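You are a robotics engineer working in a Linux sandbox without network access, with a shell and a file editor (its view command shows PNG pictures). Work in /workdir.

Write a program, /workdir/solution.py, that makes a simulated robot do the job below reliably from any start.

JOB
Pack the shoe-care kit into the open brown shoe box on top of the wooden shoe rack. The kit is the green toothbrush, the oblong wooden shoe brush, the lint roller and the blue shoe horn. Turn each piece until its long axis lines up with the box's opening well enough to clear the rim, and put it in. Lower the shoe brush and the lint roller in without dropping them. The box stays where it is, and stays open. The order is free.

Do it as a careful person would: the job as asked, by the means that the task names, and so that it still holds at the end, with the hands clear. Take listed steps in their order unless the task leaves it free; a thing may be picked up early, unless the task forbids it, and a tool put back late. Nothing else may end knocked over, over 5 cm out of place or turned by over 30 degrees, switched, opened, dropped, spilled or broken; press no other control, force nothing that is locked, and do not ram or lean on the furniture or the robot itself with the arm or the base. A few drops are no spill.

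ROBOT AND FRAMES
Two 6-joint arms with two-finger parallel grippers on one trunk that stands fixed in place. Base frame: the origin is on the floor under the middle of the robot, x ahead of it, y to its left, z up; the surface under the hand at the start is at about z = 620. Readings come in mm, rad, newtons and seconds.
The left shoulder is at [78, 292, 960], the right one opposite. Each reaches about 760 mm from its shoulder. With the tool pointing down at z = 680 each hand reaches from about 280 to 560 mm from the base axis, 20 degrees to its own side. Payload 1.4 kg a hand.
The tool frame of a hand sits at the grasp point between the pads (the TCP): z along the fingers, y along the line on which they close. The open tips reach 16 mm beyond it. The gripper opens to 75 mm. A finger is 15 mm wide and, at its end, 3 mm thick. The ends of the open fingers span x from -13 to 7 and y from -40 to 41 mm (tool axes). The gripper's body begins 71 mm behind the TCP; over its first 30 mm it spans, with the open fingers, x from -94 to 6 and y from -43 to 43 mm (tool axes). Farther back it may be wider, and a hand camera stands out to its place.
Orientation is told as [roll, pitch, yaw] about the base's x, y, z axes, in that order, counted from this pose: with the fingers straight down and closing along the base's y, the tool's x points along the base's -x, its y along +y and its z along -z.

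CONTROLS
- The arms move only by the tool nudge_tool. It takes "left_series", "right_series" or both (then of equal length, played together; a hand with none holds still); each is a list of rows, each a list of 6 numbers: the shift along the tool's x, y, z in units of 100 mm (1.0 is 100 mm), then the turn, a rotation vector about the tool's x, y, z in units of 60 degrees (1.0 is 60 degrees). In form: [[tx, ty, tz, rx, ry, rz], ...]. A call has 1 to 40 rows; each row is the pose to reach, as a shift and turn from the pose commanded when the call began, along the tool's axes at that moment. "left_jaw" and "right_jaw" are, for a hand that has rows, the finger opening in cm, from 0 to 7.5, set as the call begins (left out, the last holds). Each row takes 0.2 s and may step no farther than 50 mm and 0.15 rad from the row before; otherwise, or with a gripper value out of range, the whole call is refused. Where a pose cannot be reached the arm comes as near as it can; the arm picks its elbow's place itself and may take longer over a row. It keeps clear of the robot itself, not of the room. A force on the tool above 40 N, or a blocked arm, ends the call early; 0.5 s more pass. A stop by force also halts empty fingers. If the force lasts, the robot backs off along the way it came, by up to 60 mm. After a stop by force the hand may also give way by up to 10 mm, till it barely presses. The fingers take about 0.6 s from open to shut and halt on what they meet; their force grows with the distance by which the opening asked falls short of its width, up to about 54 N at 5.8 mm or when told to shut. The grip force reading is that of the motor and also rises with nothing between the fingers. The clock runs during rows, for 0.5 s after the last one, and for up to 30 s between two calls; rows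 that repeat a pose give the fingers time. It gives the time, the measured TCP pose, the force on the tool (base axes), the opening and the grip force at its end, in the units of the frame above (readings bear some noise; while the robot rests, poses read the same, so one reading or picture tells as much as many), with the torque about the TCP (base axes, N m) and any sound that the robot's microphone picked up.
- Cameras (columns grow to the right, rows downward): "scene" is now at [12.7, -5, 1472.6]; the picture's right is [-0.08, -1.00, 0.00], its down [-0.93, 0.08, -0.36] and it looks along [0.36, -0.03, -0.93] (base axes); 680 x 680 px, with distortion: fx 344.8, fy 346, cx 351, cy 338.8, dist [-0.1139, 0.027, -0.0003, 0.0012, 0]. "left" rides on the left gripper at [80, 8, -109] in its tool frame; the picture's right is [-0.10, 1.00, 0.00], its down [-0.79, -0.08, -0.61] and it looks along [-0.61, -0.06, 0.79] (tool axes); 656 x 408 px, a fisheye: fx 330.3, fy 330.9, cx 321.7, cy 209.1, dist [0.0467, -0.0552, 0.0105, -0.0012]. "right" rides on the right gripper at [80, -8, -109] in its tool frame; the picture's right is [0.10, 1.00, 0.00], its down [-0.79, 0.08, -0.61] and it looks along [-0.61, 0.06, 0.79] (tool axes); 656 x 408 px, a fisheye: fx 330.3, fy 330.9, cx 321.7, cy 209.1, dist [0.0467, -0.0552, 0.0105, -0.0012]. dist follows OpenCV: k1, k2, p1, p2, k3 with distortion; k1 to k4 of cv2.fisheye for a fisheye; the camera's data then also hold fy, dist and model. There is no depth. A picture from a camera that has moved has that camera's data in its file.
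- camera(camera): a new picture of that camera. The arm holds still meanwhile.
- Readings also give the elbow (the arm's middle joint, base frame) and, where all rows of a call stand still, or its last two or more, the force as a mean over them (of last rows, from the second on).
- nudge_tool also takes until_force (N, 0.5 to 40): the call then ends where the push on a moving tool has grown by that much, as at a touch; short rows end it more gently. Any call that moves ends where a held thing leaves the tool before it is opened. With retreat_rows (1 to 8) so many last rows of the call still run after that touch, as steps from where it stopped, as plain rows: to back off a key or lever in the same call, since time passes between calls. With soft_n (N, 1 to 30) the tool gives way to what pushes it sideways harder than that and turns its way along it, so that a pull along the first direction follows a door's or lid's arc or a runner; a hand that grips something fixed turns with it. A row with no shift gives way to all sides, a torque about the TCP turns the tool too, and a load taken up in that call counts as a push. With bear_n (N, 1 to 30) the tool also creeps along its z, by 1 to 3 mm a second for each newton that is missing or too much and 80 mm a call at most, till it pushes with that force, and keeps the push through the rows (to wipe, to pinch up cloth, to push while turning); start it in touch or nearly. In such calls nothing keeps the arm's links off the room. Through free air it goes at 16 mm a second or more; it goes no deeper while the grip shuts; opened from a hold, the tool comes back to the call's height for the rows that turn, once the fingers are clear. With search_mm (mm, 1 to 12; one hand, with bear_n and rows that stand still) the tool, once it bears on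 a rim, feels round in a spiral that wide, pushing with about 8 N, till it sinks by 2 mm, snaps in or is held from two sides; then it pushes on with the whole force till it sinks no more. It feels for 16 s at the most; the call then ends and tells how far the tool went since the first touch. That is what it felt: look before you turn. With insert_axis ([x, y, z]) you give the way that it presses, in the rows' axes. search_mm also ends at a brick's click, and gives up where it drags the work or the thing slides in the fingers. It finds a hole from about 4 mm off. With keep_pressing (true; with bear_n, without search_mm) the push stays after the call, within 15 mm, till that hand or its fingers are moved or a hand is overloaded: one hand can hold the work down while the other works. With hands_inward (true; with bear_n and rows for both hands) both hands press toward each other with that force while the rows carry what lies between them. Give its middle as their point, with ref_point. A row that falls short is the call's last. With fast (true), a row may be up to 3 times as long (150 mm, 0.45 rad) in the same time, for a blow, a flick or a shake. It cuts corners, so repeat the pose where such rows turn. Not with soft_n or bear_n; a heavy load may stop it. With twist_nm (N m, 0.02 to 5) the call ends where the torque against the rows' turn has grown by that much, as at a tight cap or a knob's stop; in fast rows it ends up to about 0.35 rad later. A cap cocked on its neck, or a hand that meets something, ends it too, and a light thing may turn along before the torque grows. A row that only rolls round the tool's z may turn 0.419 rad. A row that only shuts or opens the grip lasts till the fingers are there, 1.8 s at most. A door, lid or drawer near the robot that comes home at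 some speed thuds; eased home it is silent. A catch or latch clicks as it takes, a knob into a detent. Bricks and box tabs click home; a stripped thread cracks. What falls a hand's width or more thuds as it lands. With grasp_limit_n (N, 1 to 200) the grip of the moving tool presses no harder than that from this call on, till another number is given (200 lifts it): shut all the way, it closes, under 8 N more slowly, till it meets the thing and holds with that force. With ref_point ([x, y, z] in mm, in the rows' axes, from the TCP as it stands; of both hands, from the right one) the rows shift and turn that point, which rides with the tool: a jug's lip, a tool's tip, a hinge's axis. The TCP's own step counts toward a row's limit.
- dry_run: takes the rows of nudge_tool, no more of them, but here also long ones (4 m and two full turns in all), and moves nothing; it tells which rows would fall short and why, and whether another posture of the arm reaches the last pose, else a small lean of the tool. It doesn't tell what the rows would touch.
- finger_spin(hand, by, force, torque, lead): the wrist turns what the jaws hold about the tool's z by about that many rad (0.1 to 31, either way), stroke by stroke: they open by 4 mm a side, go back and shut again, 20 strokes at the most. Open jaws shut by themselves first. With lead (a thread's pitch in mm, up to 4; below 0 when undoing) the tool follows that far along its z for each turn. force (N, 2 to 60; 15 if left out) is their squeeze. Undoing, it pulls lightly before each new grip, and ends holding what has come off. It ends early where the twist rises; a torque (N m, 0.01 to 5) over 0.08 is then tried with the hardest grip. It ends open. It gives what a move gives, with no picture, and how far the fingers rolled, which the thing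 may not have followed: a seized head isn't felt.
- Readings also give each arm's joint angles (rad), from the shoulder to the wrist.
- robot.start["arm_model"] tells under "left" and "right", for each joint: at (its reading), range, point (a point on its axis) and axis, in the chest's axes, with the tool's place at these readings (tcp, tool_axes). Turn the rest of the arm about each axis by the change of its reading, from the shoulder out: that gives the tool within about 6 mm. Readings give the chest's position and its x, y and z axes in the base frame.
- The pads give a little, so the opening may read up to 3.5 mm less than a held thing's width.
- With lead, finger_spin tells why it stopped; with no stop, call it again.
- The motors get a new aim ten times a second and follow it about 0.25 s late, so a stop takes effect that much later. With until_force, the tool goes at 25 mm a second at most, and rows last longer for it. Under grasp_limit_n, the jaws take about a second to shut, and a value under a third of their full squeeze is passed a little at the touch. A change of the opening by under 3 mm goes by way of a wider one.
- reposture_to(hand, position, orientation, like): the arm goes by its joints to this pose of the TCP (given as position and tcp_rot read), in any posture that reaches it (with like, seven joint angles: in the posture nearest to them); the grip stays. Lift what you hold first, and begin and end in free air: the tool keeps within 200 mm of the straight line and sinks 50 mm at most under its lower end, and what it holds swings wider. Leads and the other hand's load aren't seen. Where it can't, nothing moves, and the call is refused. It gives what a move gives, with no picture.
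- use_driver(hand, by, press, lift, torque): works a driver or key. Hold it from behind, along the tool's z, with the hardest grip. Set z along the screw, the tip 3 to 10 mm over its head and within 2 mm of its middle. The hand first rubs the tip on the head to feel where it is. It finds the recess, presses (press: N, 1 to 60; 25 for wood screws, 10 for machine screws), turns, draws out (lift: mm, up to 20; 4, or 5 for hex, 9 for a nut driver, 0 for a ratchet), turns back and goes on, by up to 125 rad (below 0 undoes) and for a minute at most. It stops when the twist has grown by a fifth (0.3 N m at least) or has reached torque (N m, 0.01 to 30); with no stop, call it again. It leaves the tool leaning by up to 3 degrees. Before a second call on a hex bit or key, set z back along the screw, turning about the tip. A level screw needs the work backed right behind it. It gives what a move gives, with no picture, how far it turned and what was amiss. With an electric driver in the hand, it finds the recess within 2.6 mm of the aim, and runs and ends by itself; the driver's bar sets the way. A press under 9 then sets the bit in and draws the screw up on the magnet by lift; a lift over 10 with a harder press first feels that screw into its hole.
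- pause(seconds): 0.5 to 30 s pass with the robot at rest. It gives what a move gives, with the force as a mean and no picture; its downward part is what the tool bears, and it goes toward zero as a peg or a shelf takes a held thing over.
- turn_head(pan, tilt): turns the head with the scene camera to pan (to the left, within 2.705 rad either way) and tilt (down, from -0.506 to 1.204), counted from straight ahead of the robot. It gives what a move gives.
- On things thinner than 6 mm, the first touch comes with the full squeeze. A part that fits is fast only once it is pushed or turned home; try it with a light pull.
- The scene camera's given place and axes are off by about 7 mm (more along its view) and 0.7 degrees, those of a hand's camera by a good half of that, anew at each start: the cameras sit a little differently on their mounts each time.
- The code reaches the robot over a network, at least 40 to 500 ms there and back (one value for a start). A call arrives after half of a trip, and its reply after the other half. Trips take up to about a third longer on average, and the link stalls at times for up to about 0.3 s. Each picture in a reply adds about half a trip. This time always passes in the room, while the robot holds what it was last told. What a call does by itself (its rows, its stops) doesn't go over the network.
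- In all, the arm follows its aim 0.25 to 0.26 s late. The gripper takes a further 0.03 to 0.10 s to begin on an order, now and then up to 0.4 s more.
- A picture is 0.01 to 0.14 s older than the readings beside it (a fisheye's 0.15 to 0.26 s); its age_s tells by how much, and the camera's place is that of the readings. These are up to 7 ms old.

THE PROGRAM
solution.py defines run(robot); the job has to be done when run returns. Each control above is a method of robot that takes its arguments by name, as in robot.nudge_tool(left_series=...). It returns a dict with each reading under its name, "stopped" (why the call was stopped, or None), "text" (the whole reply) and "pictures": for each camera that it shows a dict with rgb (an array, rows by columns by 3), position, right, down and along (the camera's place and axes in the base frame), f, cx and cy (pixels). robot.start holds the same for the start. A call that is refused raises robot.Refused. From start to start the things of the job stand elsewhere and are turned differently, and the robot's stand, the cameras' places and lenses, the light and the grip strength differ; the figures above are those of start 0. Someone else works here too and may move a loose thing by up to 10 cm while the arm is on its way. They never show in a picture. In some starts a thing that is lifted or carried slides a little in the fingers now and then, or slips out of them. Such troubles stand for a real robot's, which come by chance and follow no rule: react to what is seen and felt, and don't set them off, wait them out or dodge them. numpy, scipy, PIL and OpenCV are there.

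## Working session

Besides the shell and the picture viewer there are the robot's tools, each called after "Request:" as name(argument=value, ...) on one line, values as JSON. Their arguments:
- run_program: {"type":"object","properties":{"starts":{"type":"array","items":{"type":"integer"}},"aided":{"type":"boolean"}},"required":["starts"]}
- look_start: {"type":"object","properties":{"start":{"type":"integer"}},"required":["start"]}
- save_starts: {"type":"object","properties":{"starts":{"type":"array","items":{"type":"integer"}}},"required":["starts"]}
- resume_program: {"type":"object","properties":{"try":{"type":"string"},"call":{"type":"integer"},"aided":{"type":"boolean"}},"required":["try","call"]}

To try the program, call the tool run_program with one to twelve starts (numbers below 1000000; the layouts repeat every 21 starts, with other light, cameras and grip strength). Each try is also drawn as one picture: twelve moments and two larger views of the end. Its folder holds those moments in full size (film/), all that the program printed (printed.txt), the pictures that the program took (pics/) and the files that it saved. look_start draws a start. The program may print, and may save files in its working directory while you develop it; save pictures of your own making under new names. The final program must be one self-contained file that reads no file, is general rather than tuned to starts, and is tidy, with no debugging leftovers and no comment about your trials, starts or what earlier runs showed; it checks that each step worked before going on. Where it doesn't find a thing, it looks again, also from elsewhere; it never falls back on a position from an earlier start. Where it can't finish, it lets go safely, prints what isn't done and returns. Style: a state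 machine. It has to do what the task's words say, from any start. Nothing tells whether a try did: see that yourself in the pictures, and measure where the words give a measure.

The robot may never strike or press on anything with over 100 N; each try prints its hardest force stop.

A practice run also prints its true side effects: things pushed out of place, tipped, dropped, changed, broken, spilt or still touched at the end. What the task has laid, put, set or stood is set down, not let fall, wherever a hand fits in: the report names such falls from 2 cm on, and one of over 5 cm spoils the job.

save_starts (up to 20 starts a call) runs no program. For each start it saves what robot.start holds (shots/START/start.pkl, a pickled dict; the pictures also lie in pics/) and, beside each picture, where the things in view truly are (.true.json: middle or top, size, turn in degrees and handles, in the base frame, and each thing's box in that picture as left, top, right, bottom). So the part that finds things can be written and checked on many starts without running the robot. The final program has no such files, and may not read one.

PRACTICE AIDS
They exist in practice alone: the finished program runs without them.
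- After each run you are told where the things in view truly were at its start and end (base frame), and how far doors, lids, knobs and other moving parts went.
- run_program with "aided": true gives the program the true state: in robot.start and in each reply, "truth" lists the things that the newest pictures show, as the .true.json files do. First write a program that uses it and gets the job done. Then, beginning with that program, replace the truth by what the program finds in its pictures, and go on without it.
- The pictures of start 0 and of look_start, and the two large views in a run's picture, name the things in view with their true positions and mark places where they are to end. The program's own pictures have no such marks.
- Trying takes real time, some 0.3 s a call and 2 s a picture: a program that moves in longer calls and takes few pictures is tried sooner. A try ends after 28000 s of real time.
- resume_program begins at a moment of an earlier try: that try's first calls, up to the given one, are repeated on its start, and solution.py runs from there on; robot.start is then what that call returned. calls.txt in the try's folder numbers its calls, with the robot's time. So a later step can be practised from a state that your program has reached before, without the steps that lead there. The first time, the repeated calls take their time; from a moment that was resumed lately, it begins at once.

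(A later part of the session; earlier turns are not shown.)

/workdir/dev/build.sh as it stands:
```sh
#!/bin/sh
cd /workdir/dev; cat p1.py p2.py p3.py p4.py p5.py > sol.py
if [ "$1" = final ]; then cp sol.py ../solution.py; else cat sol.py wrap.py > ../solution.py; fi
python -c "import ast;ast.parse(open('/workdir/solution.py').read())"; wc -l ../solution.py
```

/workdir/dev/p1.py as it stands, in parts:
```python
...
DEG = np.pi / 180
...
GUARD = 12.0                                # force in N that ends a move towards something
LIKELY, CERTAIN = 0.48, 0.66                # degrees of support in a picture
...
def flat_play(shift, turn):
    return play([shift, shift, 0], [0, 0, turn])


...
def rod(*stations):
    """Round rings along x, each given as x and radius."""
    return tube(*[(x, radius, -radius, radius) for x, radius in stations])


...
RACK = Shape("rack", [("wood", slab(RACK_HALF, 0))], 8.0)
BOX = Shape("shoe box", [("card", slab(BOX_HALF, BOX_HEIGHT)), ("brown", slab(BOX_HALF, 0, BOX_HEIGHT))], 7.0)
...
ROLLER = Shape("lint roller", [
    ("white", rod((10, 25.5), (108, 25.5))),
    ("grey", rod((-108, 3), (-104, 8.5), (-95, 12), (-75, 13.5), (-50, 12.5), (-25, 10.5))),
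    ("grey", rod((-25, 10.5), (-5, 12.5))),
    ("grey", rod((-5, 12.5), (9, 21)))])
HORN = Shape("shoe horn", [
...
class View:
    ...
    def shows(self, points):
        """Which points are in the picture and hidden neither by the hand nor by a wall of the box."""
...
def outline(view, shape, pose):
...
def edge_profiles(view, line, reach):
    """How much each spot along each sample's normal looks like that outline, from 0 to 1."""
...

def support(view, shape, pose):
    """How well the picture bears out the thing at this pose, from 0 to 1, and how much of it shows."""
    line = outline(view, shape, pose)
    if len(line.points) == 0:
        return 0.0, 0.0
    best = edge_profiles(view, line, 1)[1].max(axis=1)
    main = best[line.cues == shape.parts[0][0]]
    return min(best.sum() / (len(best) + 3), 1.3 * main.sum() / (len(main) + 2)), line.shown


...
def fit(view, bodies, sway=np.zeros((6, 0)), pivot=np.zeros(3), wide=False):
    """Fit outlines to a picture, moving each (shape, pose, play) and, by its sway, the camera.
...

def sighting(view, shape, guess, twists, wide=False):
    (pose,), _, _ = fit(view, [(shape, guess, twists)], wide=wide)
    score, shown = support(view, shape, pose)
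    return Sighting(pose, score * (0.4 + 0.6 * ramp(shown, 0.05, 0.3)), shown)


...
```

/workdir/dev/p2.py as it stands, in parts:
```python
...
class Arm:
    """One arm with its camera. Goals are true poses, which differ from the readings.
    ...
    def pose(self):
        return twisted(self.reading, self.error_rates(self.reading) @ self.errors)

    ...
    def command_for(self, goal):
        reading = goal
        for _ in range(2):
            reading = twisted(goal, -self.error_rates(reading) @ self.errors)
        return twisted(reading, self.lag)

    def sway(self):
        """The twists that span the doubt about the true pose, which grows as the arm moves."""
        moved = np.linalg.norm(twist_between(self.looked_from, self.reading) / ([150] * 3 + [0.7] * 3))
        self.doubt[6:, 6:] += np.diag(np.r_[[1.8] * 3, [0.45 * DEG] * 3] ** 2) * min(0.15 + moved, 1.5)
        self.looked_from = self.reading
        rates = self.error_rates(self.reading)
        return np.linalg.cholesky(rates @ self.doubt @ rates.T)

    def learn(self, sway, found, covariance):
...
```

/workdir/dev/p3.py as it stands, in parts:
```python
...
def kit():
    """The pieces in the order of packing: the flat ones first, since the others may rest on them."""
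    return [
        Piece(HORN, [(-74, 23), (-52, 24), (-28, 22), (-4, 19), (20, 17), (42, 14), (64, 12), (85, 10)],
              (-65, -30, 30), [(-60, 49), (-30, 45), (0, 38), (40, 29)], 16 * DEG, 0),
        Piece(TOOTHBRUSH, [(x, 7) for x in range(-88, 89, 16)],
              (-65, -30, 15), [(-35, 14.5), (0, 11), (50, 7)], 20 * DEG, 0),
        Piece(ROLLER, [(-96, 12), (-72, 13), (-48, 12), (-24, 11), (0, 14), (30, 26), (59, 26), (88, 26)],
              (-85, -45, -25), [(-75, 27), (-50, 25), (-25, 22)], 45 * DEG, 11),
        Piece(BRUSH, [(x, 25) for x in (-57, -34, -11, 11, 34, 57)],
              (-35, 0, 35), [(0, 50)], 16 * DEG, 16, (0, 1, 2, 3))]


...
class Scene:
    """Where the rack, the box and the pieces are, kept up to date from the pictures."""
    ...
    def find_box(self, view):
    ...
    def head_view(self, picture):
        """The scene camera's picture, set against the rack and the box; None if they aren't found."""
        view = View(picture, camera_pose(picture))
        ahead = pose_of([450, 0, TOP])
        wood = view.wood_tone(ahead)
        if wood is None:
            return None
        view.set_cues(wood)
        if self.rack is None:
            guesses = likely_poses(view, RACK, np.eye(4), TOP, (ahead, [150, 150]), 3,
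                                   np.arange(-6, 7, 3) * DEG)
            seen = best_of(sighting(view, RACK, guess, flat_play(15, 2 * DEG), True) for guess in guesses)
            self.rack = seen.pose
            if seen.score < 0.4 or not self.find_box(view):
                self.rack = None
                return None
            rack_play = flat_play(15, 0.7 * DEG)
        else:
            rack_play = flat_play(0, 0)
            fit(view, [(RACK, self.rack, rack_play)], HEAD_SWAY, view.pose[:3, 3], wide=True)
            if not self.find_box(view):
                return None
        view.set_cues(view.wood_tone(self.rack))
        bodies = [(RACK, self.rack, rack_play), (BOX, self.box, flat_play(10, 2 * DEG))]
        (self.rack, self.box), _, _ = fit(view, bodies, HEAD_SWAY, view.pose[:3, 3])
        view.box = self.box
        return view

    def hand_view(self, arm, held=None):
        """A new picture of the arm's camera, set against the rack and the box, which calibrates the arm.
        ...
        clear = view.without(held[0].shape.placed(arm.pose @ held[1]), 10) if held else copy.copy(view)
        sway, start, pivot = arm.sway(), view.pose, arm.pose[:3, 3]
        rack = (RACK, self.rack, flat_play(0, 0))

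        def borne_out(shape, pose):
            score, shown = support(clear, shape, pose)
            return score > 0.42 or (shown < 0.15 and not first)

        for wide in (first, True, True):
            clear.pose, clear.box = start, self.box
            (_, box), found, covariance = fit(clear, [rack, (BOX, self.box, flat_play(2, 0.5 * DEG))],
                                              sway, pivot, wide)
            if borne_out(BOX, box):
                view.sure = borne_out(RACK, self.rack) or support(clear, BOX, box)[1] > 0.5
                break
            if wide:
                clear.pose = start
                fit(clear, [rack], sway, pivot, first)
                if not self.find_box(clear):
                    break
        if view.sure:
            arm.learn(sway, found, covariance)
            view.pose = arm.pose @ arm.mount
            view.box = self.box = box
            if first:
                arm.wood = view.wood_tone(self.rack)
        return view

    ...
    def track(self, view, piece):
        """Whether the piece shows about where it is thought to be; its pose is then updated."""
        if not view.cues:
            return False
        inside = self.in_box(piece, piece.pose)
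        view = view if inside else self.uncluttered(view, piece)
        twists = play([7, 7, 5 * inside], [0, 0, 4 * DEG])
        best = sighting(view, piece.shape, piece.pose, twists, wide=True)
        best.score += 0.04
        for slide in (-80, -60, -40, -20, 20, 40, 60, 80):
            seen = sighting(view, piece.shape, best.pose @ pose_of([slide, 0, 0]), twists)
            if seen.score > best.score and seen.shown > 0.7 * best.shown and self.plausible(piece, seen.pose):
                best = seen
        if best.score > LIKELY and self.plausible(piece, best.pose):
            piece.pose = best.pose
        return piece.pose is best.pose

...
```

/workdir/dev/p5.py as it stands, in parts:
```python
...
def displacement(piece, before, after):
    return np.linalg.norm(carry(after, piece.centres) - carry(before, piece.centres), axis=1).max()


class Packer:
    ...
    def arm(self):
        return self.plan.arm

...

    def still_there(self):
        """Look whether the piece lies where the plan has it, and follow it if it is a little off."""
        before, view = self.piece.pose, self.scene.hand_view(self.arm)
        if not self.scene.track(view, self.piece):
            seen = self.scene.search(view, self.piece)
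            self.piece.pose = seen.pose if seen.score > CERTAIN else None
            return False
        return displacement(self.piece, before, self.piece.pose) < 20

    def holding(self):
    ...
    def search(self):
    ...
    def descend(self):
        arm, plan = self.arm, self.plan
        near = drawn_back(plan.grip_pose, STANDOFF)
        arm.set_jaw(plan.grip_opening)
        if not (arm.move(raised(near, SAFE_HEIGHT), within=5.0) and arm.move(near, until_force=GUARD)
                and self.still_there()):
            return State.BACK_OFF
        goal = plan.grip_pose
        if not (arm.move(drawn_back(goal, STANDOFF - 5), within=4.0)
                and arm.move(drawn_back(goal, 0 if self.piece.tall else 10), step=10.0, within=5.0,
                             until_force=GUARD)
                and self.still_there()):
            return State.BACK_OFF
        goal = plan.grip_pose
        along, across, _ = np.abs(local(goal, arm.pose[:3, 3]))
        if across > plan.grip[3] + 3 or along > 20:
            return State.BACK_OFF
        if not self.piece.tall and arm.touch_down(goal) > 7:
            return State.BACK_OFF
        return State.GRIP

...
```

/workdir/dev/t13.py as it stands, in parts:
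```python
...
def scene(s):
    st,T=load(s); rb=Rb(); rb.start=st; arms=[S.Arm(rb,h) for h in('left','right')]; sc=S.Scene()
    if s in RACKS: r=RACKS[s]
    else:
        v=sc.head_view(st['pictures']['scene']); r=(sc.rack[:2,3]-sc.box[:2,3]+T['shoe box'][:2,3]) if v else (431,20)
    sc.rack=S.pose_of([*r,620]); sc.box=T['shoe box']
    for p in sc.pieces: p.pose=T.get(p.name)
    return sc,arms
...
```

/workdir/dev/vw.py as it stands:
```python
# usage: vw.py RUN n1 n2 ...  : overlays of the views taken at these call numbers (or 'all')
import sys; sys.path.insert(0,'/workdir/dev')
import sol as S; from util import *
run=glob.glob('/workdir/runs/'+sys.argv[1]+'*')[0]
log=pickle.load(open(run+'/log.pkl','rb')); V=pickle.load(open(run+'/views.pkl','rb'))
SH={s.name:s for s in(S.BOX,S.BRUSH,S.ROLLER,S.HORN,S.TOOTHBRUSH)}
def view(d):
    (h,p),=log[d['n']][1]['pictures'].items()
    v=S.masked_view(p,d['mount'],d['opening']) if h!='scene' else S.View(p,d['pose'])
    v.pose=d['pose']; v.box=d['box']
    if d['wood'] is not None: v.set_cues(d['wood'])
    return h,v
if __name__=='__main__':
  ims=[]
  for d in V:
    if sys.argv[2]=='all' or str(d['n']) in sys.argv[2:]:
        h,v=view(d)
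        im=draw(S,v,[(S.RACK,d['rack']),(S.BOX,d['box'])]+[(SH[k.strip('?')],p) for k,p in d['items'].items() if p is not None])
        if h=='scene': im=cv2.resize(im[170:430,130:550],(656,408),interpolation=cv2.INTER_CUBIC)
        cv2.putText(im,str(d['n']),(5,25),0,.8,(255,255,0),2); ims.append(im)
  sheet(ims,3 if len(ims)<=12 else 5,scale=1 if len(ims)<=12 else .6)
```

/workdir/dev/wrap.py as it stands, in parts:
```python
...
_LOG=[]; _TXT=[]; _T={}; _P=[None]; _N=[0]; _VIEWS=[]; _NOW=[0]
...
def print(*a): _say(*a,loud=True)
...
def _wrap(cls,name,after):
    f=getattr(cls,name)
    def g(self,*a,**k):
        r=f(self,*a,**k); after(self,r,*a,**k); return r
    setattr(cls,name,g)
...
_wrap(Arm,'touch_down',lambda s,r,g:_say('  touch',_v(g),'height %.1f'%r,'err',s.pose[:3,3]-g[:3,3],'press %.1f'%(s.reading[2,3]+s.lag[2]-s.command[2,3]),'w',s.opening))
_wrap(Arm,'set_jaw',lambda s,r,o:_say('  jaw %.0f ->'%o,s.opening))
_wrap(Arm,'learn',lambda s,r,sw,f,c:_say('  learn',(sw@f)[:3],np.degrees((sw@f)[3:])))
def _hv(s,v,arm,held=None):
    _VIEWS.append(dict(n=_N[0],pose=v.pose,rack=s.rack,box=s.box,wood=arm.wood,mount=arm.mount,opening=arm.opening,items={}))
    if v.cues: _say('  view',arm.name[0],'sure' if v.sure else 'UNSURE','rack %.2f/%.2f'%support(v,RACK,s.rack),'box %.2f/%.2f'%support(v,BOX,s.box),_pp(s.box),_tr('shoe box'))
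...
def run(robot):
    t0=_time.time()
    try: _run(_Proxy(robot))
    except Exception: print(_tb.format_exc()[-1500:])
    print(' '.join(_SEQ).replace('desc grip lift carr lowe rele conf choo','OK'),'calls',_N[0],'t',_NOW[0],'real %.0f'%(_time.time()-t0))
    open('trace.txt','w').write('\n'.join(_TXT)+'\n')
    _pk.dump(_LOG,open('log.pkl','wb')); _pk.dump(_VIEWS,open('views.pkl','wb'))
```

View /tmp/a.png

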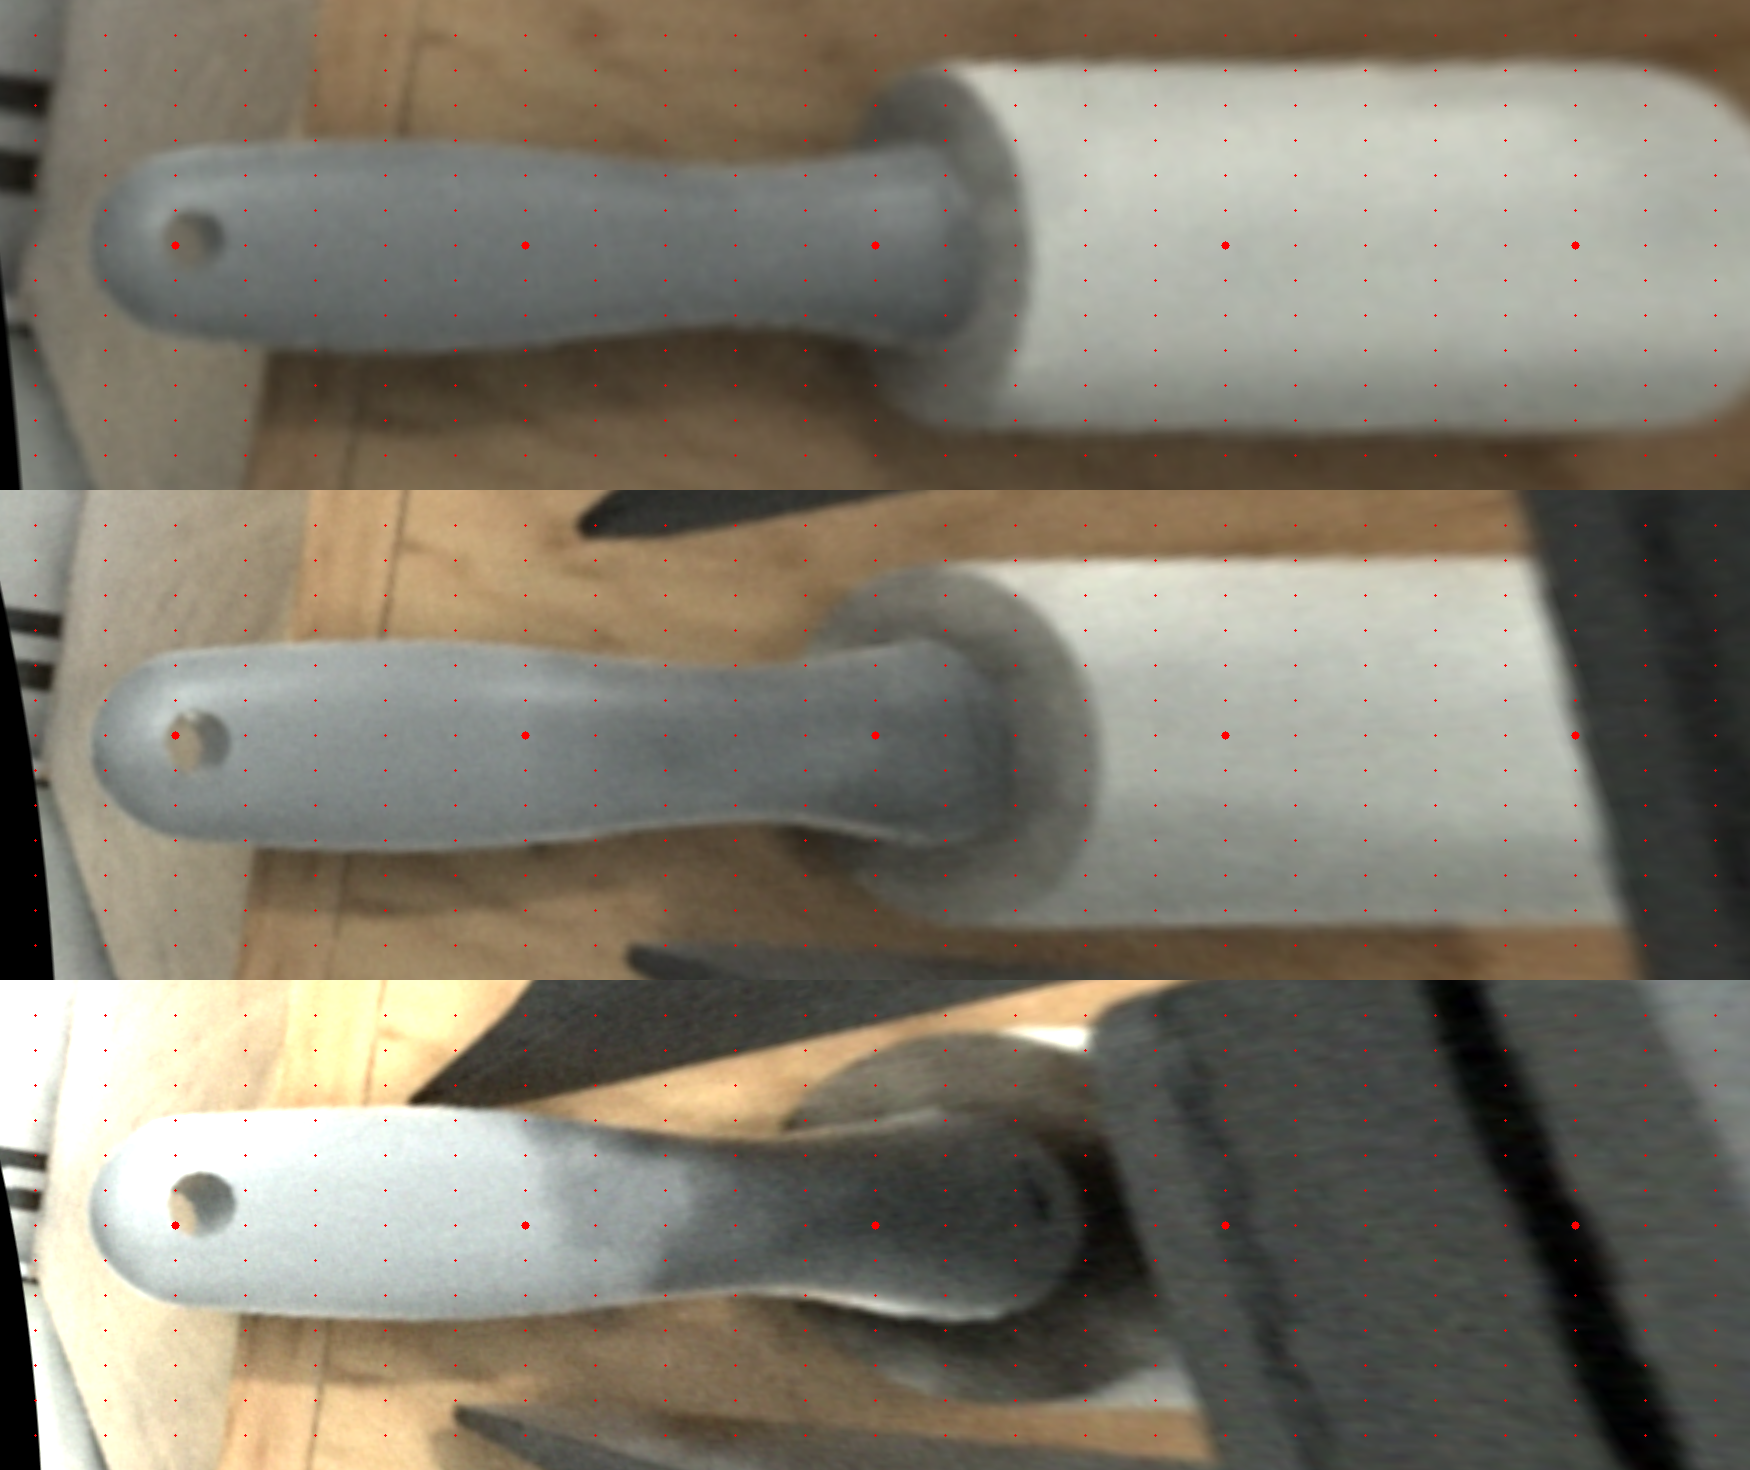

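```bash
cd /workdir/dev; python - <<'E'
import re
def sub(f,a,b):
    s=open(f).read(); assert s.count(a)==1,(f,a,s.count(a)); open(f,'w').write(s.replace(a,b))
sub('p1.py','''    ("white", rod((10, 25.5), (108, 25.5))),
    ("grey", rod((-108, 3), (-104, 8.5), (-95, 12), (-75, 13.5), (-50, 12.5), (-25, 10.5))),
    ("grey", rod((-25, 10.5), (-5, 12.5))),
    ("grey", rod((-5, 12.5), (9, 21)))])''','''    ("white", rod((9, 25.5), (108, 25.5))),
    ("grey", rod((-109.5, 2), (-107.5, 7), (-103, 11), (-96, 13.3), (-70, 14.7), (-48, 14), (-20, 11))),
    ("grey", rod((-20, 11), (8, 14.3))),
    ("grey", rod((8, 25.5), (9, 25.5)))])''')
sub('p1.py','''def support(view, shape, pose):
    """How well the picture bears out the thing at this pose, from 0 to 1, and how much of it shows."""
    line = outline(view, shape, pose)
    if len(line.points) == 0:
        return 0.0, 0.0
    best = edge_profiles(view, line, 1)[1].max(axis=1)
    main = best[line.cues == shape.parts[0][0]]
    return min(best.sum() / (len(best) + 3), 1.3 * main.sum() / (len(main) + 2)), line.shown
''','''def support(view, shape, pose, strict=False):
    """How well the picture bears out the thing at this pose, from 0 to 1, and how much of it shows.

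    Judged strictly, the thing's first colour has to be borne out by itself as well.
    """
    line = outline(view, shape, pose)
    if len(line.points) == 0:
        return 0.0, 0.0
    best = edge_profiles(view, line, 1)[1].max(axis=1)
    main = best[line.cues == shape.parts[0][0]]
    score = best.sum() / (len(best) + 3)
    return min(score, 1.3 * main.sum() / (len(main) + 2)) if strict else score, line.shown
''')
sub('p1.py','''def sighting(view, shape, guess, twists, wide=False):
    (pose,), _, _ = fit(view, [(shape, guess, twists)], wide=wide)
    score, shown = support(view, shape, pose)''','''def sighting(view, shape, guess, twists, expected=False):
    """The thing as it shows near a guess. Where it is expected, the fit is wide and judged leniently."""
    (pose,), _, _ = fit(view, [(shape, guess, twists)], wide=expected)
    score, shown = support(view, shape, pose, strict=not expected)''')
s=open('p3.py').read()
s=s.replace("twists, wide=True)","twists, expected=True)").replace("flat_play(15, 2 * DEG), True) for guess","flat_play(15, 2 * DEG), True) for guess")
s=s.replace("[(-96, 12), (-72, 13), (-48, 12), (-24, 11), (0, 14), (30, 26), (59, 26), (88, 26)]","[(-96, 14), (-72, 15), (-48, 14), (-24, 12), (0, 14), (30, 26), (59, 26), (88, 26)]")
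s=s.replace("[(-75, 27), (-50, 25), (-25, 22)]","[(-70, 29), (-48, 28), (-20, 23)]")
s=s.replace('''        for wide in (first, True, True):
            clear.pose, clear.box = start, self.box
            (_, box), found, covariance = fit(clear, [rack, (BOX, self.box, flat_play(2, 0.5 * DEG))],
                                              sway, pivot, wide)
            if borne_out(BOX, box):
                view.sure = borne_out(RACK, self.rack) or support(clear, BOX, box)[1] > 0.5
                break
            if wide:
                clear.pose = start
                fit(clear, [rack], sway, pivot, first)
                if not self.find_box(clear):
                    break
''','''        for _ in range(2):
            clear.pose, clear.box = start, self.box
            (_, box), found, covariance = fit(clear, [rack, (BOX, self.box, flat_play(2, 0.5 * DEG))],
                                              sway, pivot, wide=True)
            if borne_out(BOX, box):
                view.sure = borne_out(RACK, self.rack) or support(clear, BOX, box)[1] > 0.5
                break
            clear.pose = start
            fit(clear, [rack], sway, pivot, wide=True)
            if not self.find_box(clear):
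                break
''')
open('p3.py','w').write(s)
sub('p5.py','''    def still_there(self):
        """Look whether the piece lies where the plan has it, and follow it if it is a little off."""
        before, view = self.piece.pose, self.scene.hand_view(self.arm)
        if not self.scene.track(view, self.piece):
            seen = self.scene.search(view, self.piece)
            self.piece.pose = seen.pose if seen.score > CERTAIN else None
            return False
        return displacement(self.piece, before, self.piece.pose) < 20
''','''    def still_there(self, shaded=False):
        """Look whether the piece lies where the plan has it, and follow it if it is a little off.

        A piece shaded by the hand counts as there unless it shows somewhere else.
        """
        piece, before = self.piece, self.piece.pose
        view = self.scene.hand_view(self.arm)
        if not self.scene.track(view, piece):
            seen = self.scene.search(view, piece)
            piece.pose = seen.pose if seen.score > CERTAIN else before if shaded else None
        return piece.pose is not None and displacement(piece, before, piece.pose) < 20
''')
sub('p5.py','''                             until_force=GUARD)
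                and self.still_there()):''','''                             until_force=GUARD)
                and self.still_there(shaded=True)):''')
sub('wrap.py','''_wrap(Arm,'set_jaw',''','''_MOVES=[]
_f0=Arm.follow
def _fo(s,way,**k):
    c0,r0=s.command,s.reading; r=_f0(s,way,**k); rep=_LOG[-1][1]
    _MOVES.append(dict(n=_N[0],arm=s.name,ok=r,c0=c0,r0=r0,way=way,c1=s.command,r1=s.reading,q=rep[s.name+'_joint angles'],w=s.opening,k=k,true=s.pose)); return r
Arm.follow=_fo
_wrap(Arm,'set_jaw',''')
sub('wrap.py',"_pk.dump(_VIEWS,open('views.pkl','wb'))","_pk.dump(_VIEWS,open('views.pkl','wb')); _pk.dump(_MOVES,open('moves.pkl','wb'))")
sub('wrap.py',"arm.mount,opening=arm.opening,items={}))","arm.mount,opening=arm.opening,items={},truth=dict(_T),reading=arm.reading,tool=arm.pose))")
E
./build.sh; cat > t20.py <<'E'
import sys,time; sys.argv=['x','009','all']
from vw import *
sc=S.Scene(); 
for d in V:
    if d['n'] in (88,92,96,106,110,113):
        h,v=view(d); sc.rack,sc.box=d['rack'],d['box']; p=sc.pieces[2]; p.pose=d['items']['lint roller']
        t=time.time(); r=sc.track(v,p); print(d['n'],r,p.pose[:2,3],S.support(v,p.shape,p.pose),time.time()-t)
E
python t20.py
```

```text
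1636 ../solution.py
88 True [494.4  317.33] (np.float64(0.8314867713432654), np.float64(1.0)) 0.17644739151000977
92 True [490.33 317.98] (np.float64(0.6661712140434617), np.float64(0.8116883116883117)) 0.1699848175048828
96 True [491.41 320.8 ] (np.float64(0.5324186994923349), np.float64(0.48)) 0.15100836753845215
106 True [491.13 315.75] (np.float64(0.8110608992604221), np.float64(1.0)) 0.17864036560058594
110 True [489.94 317.4 ] (np.float64(0.6721313868327611), np.float64(0.7857142857142857)) 0.1655583381652832
113 True [490.82 320.88] (np.float64(0.504627386172977), np.float64(0.48344370860927155)) 0.15677261352539062
```

Request:
run_program(starts=[1,0,2,3,4,5], aided=true)

```text
start 1: the program ran to its end; ended at 246 s after 133 calls; force stops 0; side effects: none; picture: runs/010_start1/film.png
truly, at the start (base frame, mm): shoe brush middle [336.0, 303.0, 641.0], turned -99.0 degrees; shoe box middle [396.0, 19.0, 678.0], turned -169.0 degrees; lint roller middle [495.0, 317.0, 646.0], turned -99.0 degrees; shoe horn middle [404.0, -264.0, 628.0], turned -180.0 degrees; toothbrush middle [310.0, -254.0, 628.0], turned 54.0 degrees
truly, at the end (base frame, mm): shoe brush middle [394.0, -4.0, 655.0], turned 12.0 degrees; shoe box middle [396.0, 17.0, 678.0], turned -169.0 degrees; lint roller middle [420.0, 74.0, 652.0], turned 20.0 degrees; shoe horn middle [360.0, 39.0, 632.0], turned 83.0 degrees; toothbrush middle [423.0, -18.0, 632.0], turned 13.0 degrees; bunch of keys middle [342.0, 740.0, 803.0], turned -60.0 degrees
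The kit is packed.
surv choo | horn OK |brush OK |oller OK |brush OK insp calls 133 t 245.8 real 420

start 0: the program ran to its end; ended at 276 s after 160 calls; force stops 0; side effects: none; picture: runs/010_start0/film.png
truly, at the start (base frame, mm): shoe brush middle [343.0, 274.0, 641.0], turned -89.0 degrees; shoe box middle [421.0, -67.0, 678.0], turned 178.0 degrees; lint roller middle [461.0, 230.0, 646.0], turned 60.0 degrees; shoe horn middle [487.0, -281.0, 628.0], turned -176.0 degrees; toothbrush middle [325.0, -344.0, 628.0], turned 107.0 degrees
truly, at the end (base frame, mm): shoe brush middle [370.0, -77.0, 649.0], turned -167.0 degrees; shoe box middle [419.0, -65.0, 678.0], turned 178.0 degrees; lint roller middle [454.0, 1.0, 650.0], turned -2.0 degrees; shoe horn middle [432.0, -46.0, 633.0], turned 75.0 degrees; toothbrush middle [380.0, -114.0, 632.0], turned -172.0 degrees; bunch of keys middle [342.0, 690.0, 803.0], turned -60.0 degrees
truly, parts that move: right low cupboard door turns from 0 (shut) to 108 (open) degrees: 0 at the start, 0 to 0 on the way, 0 at the end
The kit is packed.
surv choo | horn OK |brush desc back choo |brush OK |oller OK sear choo |brush OK insp calls 160 t 275.4 real 477

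start 2: the program ran to its end; ended at 269 s after 131 calls; force stops 0; side effects: none; picture: runs/010_start2/film.png
truly, at the start (base frame, mm): shoe brush middle [341.0, 338.0, 641.0], turned -7.0 degrees; shoe box middle [430.0, 20.0, 678.0], turned -90.0 degrees; lint roller middle [463.0, 305.0, 646.0], turned -90.0 degrees; shoe horn middle [310.0, -281.0, 628.0], turned 18.0 degrees; toothbrush middle [517.0, -310.0, 628.0], turned 37.0 degrees
truly, at the end (base frame, mm): shoe brush middle [494.0, 2.0, 652.0], turned -90.0 degrees; shoe box middle [431.0, 20.0, 678.0], turned -90.0 degrees; lint roller middle [401.0, 0.0, 650.0], turned -96.0 degrees; shoe horn middle [476.0, -12.0, 633.0], turned -167.0 degrees; toothbrush middle [396.0, 67.0, 632.0], turned 110.0 degrees; bunch of keys middle [342.0, 740.0, 803.0], turned -60.0 degrees
truly, parts that move: right low cupboard door turns from 0 (shut) to 108 (open) degrees: 0 at the start, 0 to 0 on the way, 0 at the end
The kit is packed.
surv choo | horn OK |brush OK |oller OK |brush OK insp calls 131 t 268.0 real 443

start 3: the program ran to its end; ended at 257 s after 150 calls; force stops 0; side effects: none; picture: runs/010_start3/film.png
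truly, at the start (base frame, mm): shoe brush middle [344.0, 275.0, 641.0], turned 71.0 degrees; shoe box middle [430.0, 20.0, 678.0], turned -90.0 degrees; lint roller middle [555.0, 308.0, 646.0], turned -97.0 degrees; shoe horn middle [395.0, -233.0, 628.0], turned 180.0 degrees; toothbrush middle [506.0, -278.0, 628.0], turned -51.0 degrees
truly, at the end (base frame, mm): shoe brush middle [418.0, 17.0, 656.0], turned -84.0 degrees; shoe box middle [431.0, 22.0, 678.0], turned -90.0 degrees; lint roller middle [465.0, 36.0, 650.0], turned 91.0 degrees; shoe horn middle [417.0, 5.0, 632.0], turned -153.0 degrees; toothbrush middle [493.0, 62.0, 632.0], turned 85.0 degrees; bunch of keys middle [342.0, 740.0, 803.0], turned -60.0 degrees
The kit is packed.
surv choo | horn desc back choo | horn OK |brush OK |oller OK |brush OK insp calls 150 t 256.7 real 428

start 4: the program ran to its end; ended at 242 s after 133 calls; force stops 0; side effects: none; picture: runs/010_start4/film.png
truly, at the start (base frame, mm): shoe brush middle [336.0, 311.0, 641.0], turned -61.0 degrees; shoe box middle [415.0, 28.0, 678.0], turned 166.0 degrees; lint roller middle [516.0, 322.0, 646.0], turned -129.0 degrees; shoe horn middle [339.0, -212.0, 628.0], turned -6.0 degrees; toothbrush middle [483.0, -222.0, 628.0], turned 14.0 degrees
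truly, at the end (base frame, mm): shoe brush middle [468.0, -4.0, 652.0], turned -7.0 degrees; shoe box middle [415.0, 29.0, 678.0], turned 166.0 degrees; lint roller middle [449.0, 88.0, 650.0], turned 166.0 degrees; shoe horn middle [444.0, 56.0, 636.0], turned -100.0 degrees; toothbrush middle [439.0, -22.0, 632.0], turned -16.0 degrees; bunch of keys middle [342.0, 740.0, 803.0], turned -60.0 degrees
The kit is packed.
surv choo | horn OK |brush OK |oller OK |brush OK insp calls 133 t 241.5 real 407

start 5: the program ran to its end; ended at 259 s after 133 calls; force stops 0; side effects: none; picture: runs/010_start5/film.png
truly, at the start (base frame, mm): shoe brush middle [351.0, 296.0, 641.0], turned 94.0 degrees; shoe box middle [432.0, -14.0, 678.0], turned -1.0 degrees; lint roller middle [463.0, 305.0, 646.0], turned -90.0 degrees; shoe horn middle [346.0, -254.0, 628.0], turned 16.0 degrees; toothbrush middle [489.0, -294.0, 628.0], turned -78.0 degrees
truly, at the end (base frame, mm): shoe brush middle [446.0, 7.0, 656.0], turned 176.0 degrees; shoe box middle [430.0, -10.0, 678.0], turned -1.0 degrees; lint roller middle [458.0, -55.0, 652.0], turned -11.0 degrees; shoe horn middle [393.0, -32.0, 632.0], turned 107.0 degrees; toothbrush middle [403.0, 40.0, 632.0], turned 168.0 degrees; bunch of keys middle [342.0, 740.0, 803.0], turned -60.0 degrees
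The kit is packed.
surv choo | horn OK |brush OK |oller OK |brush OK insp calls 133 t 257.9 real 427
```

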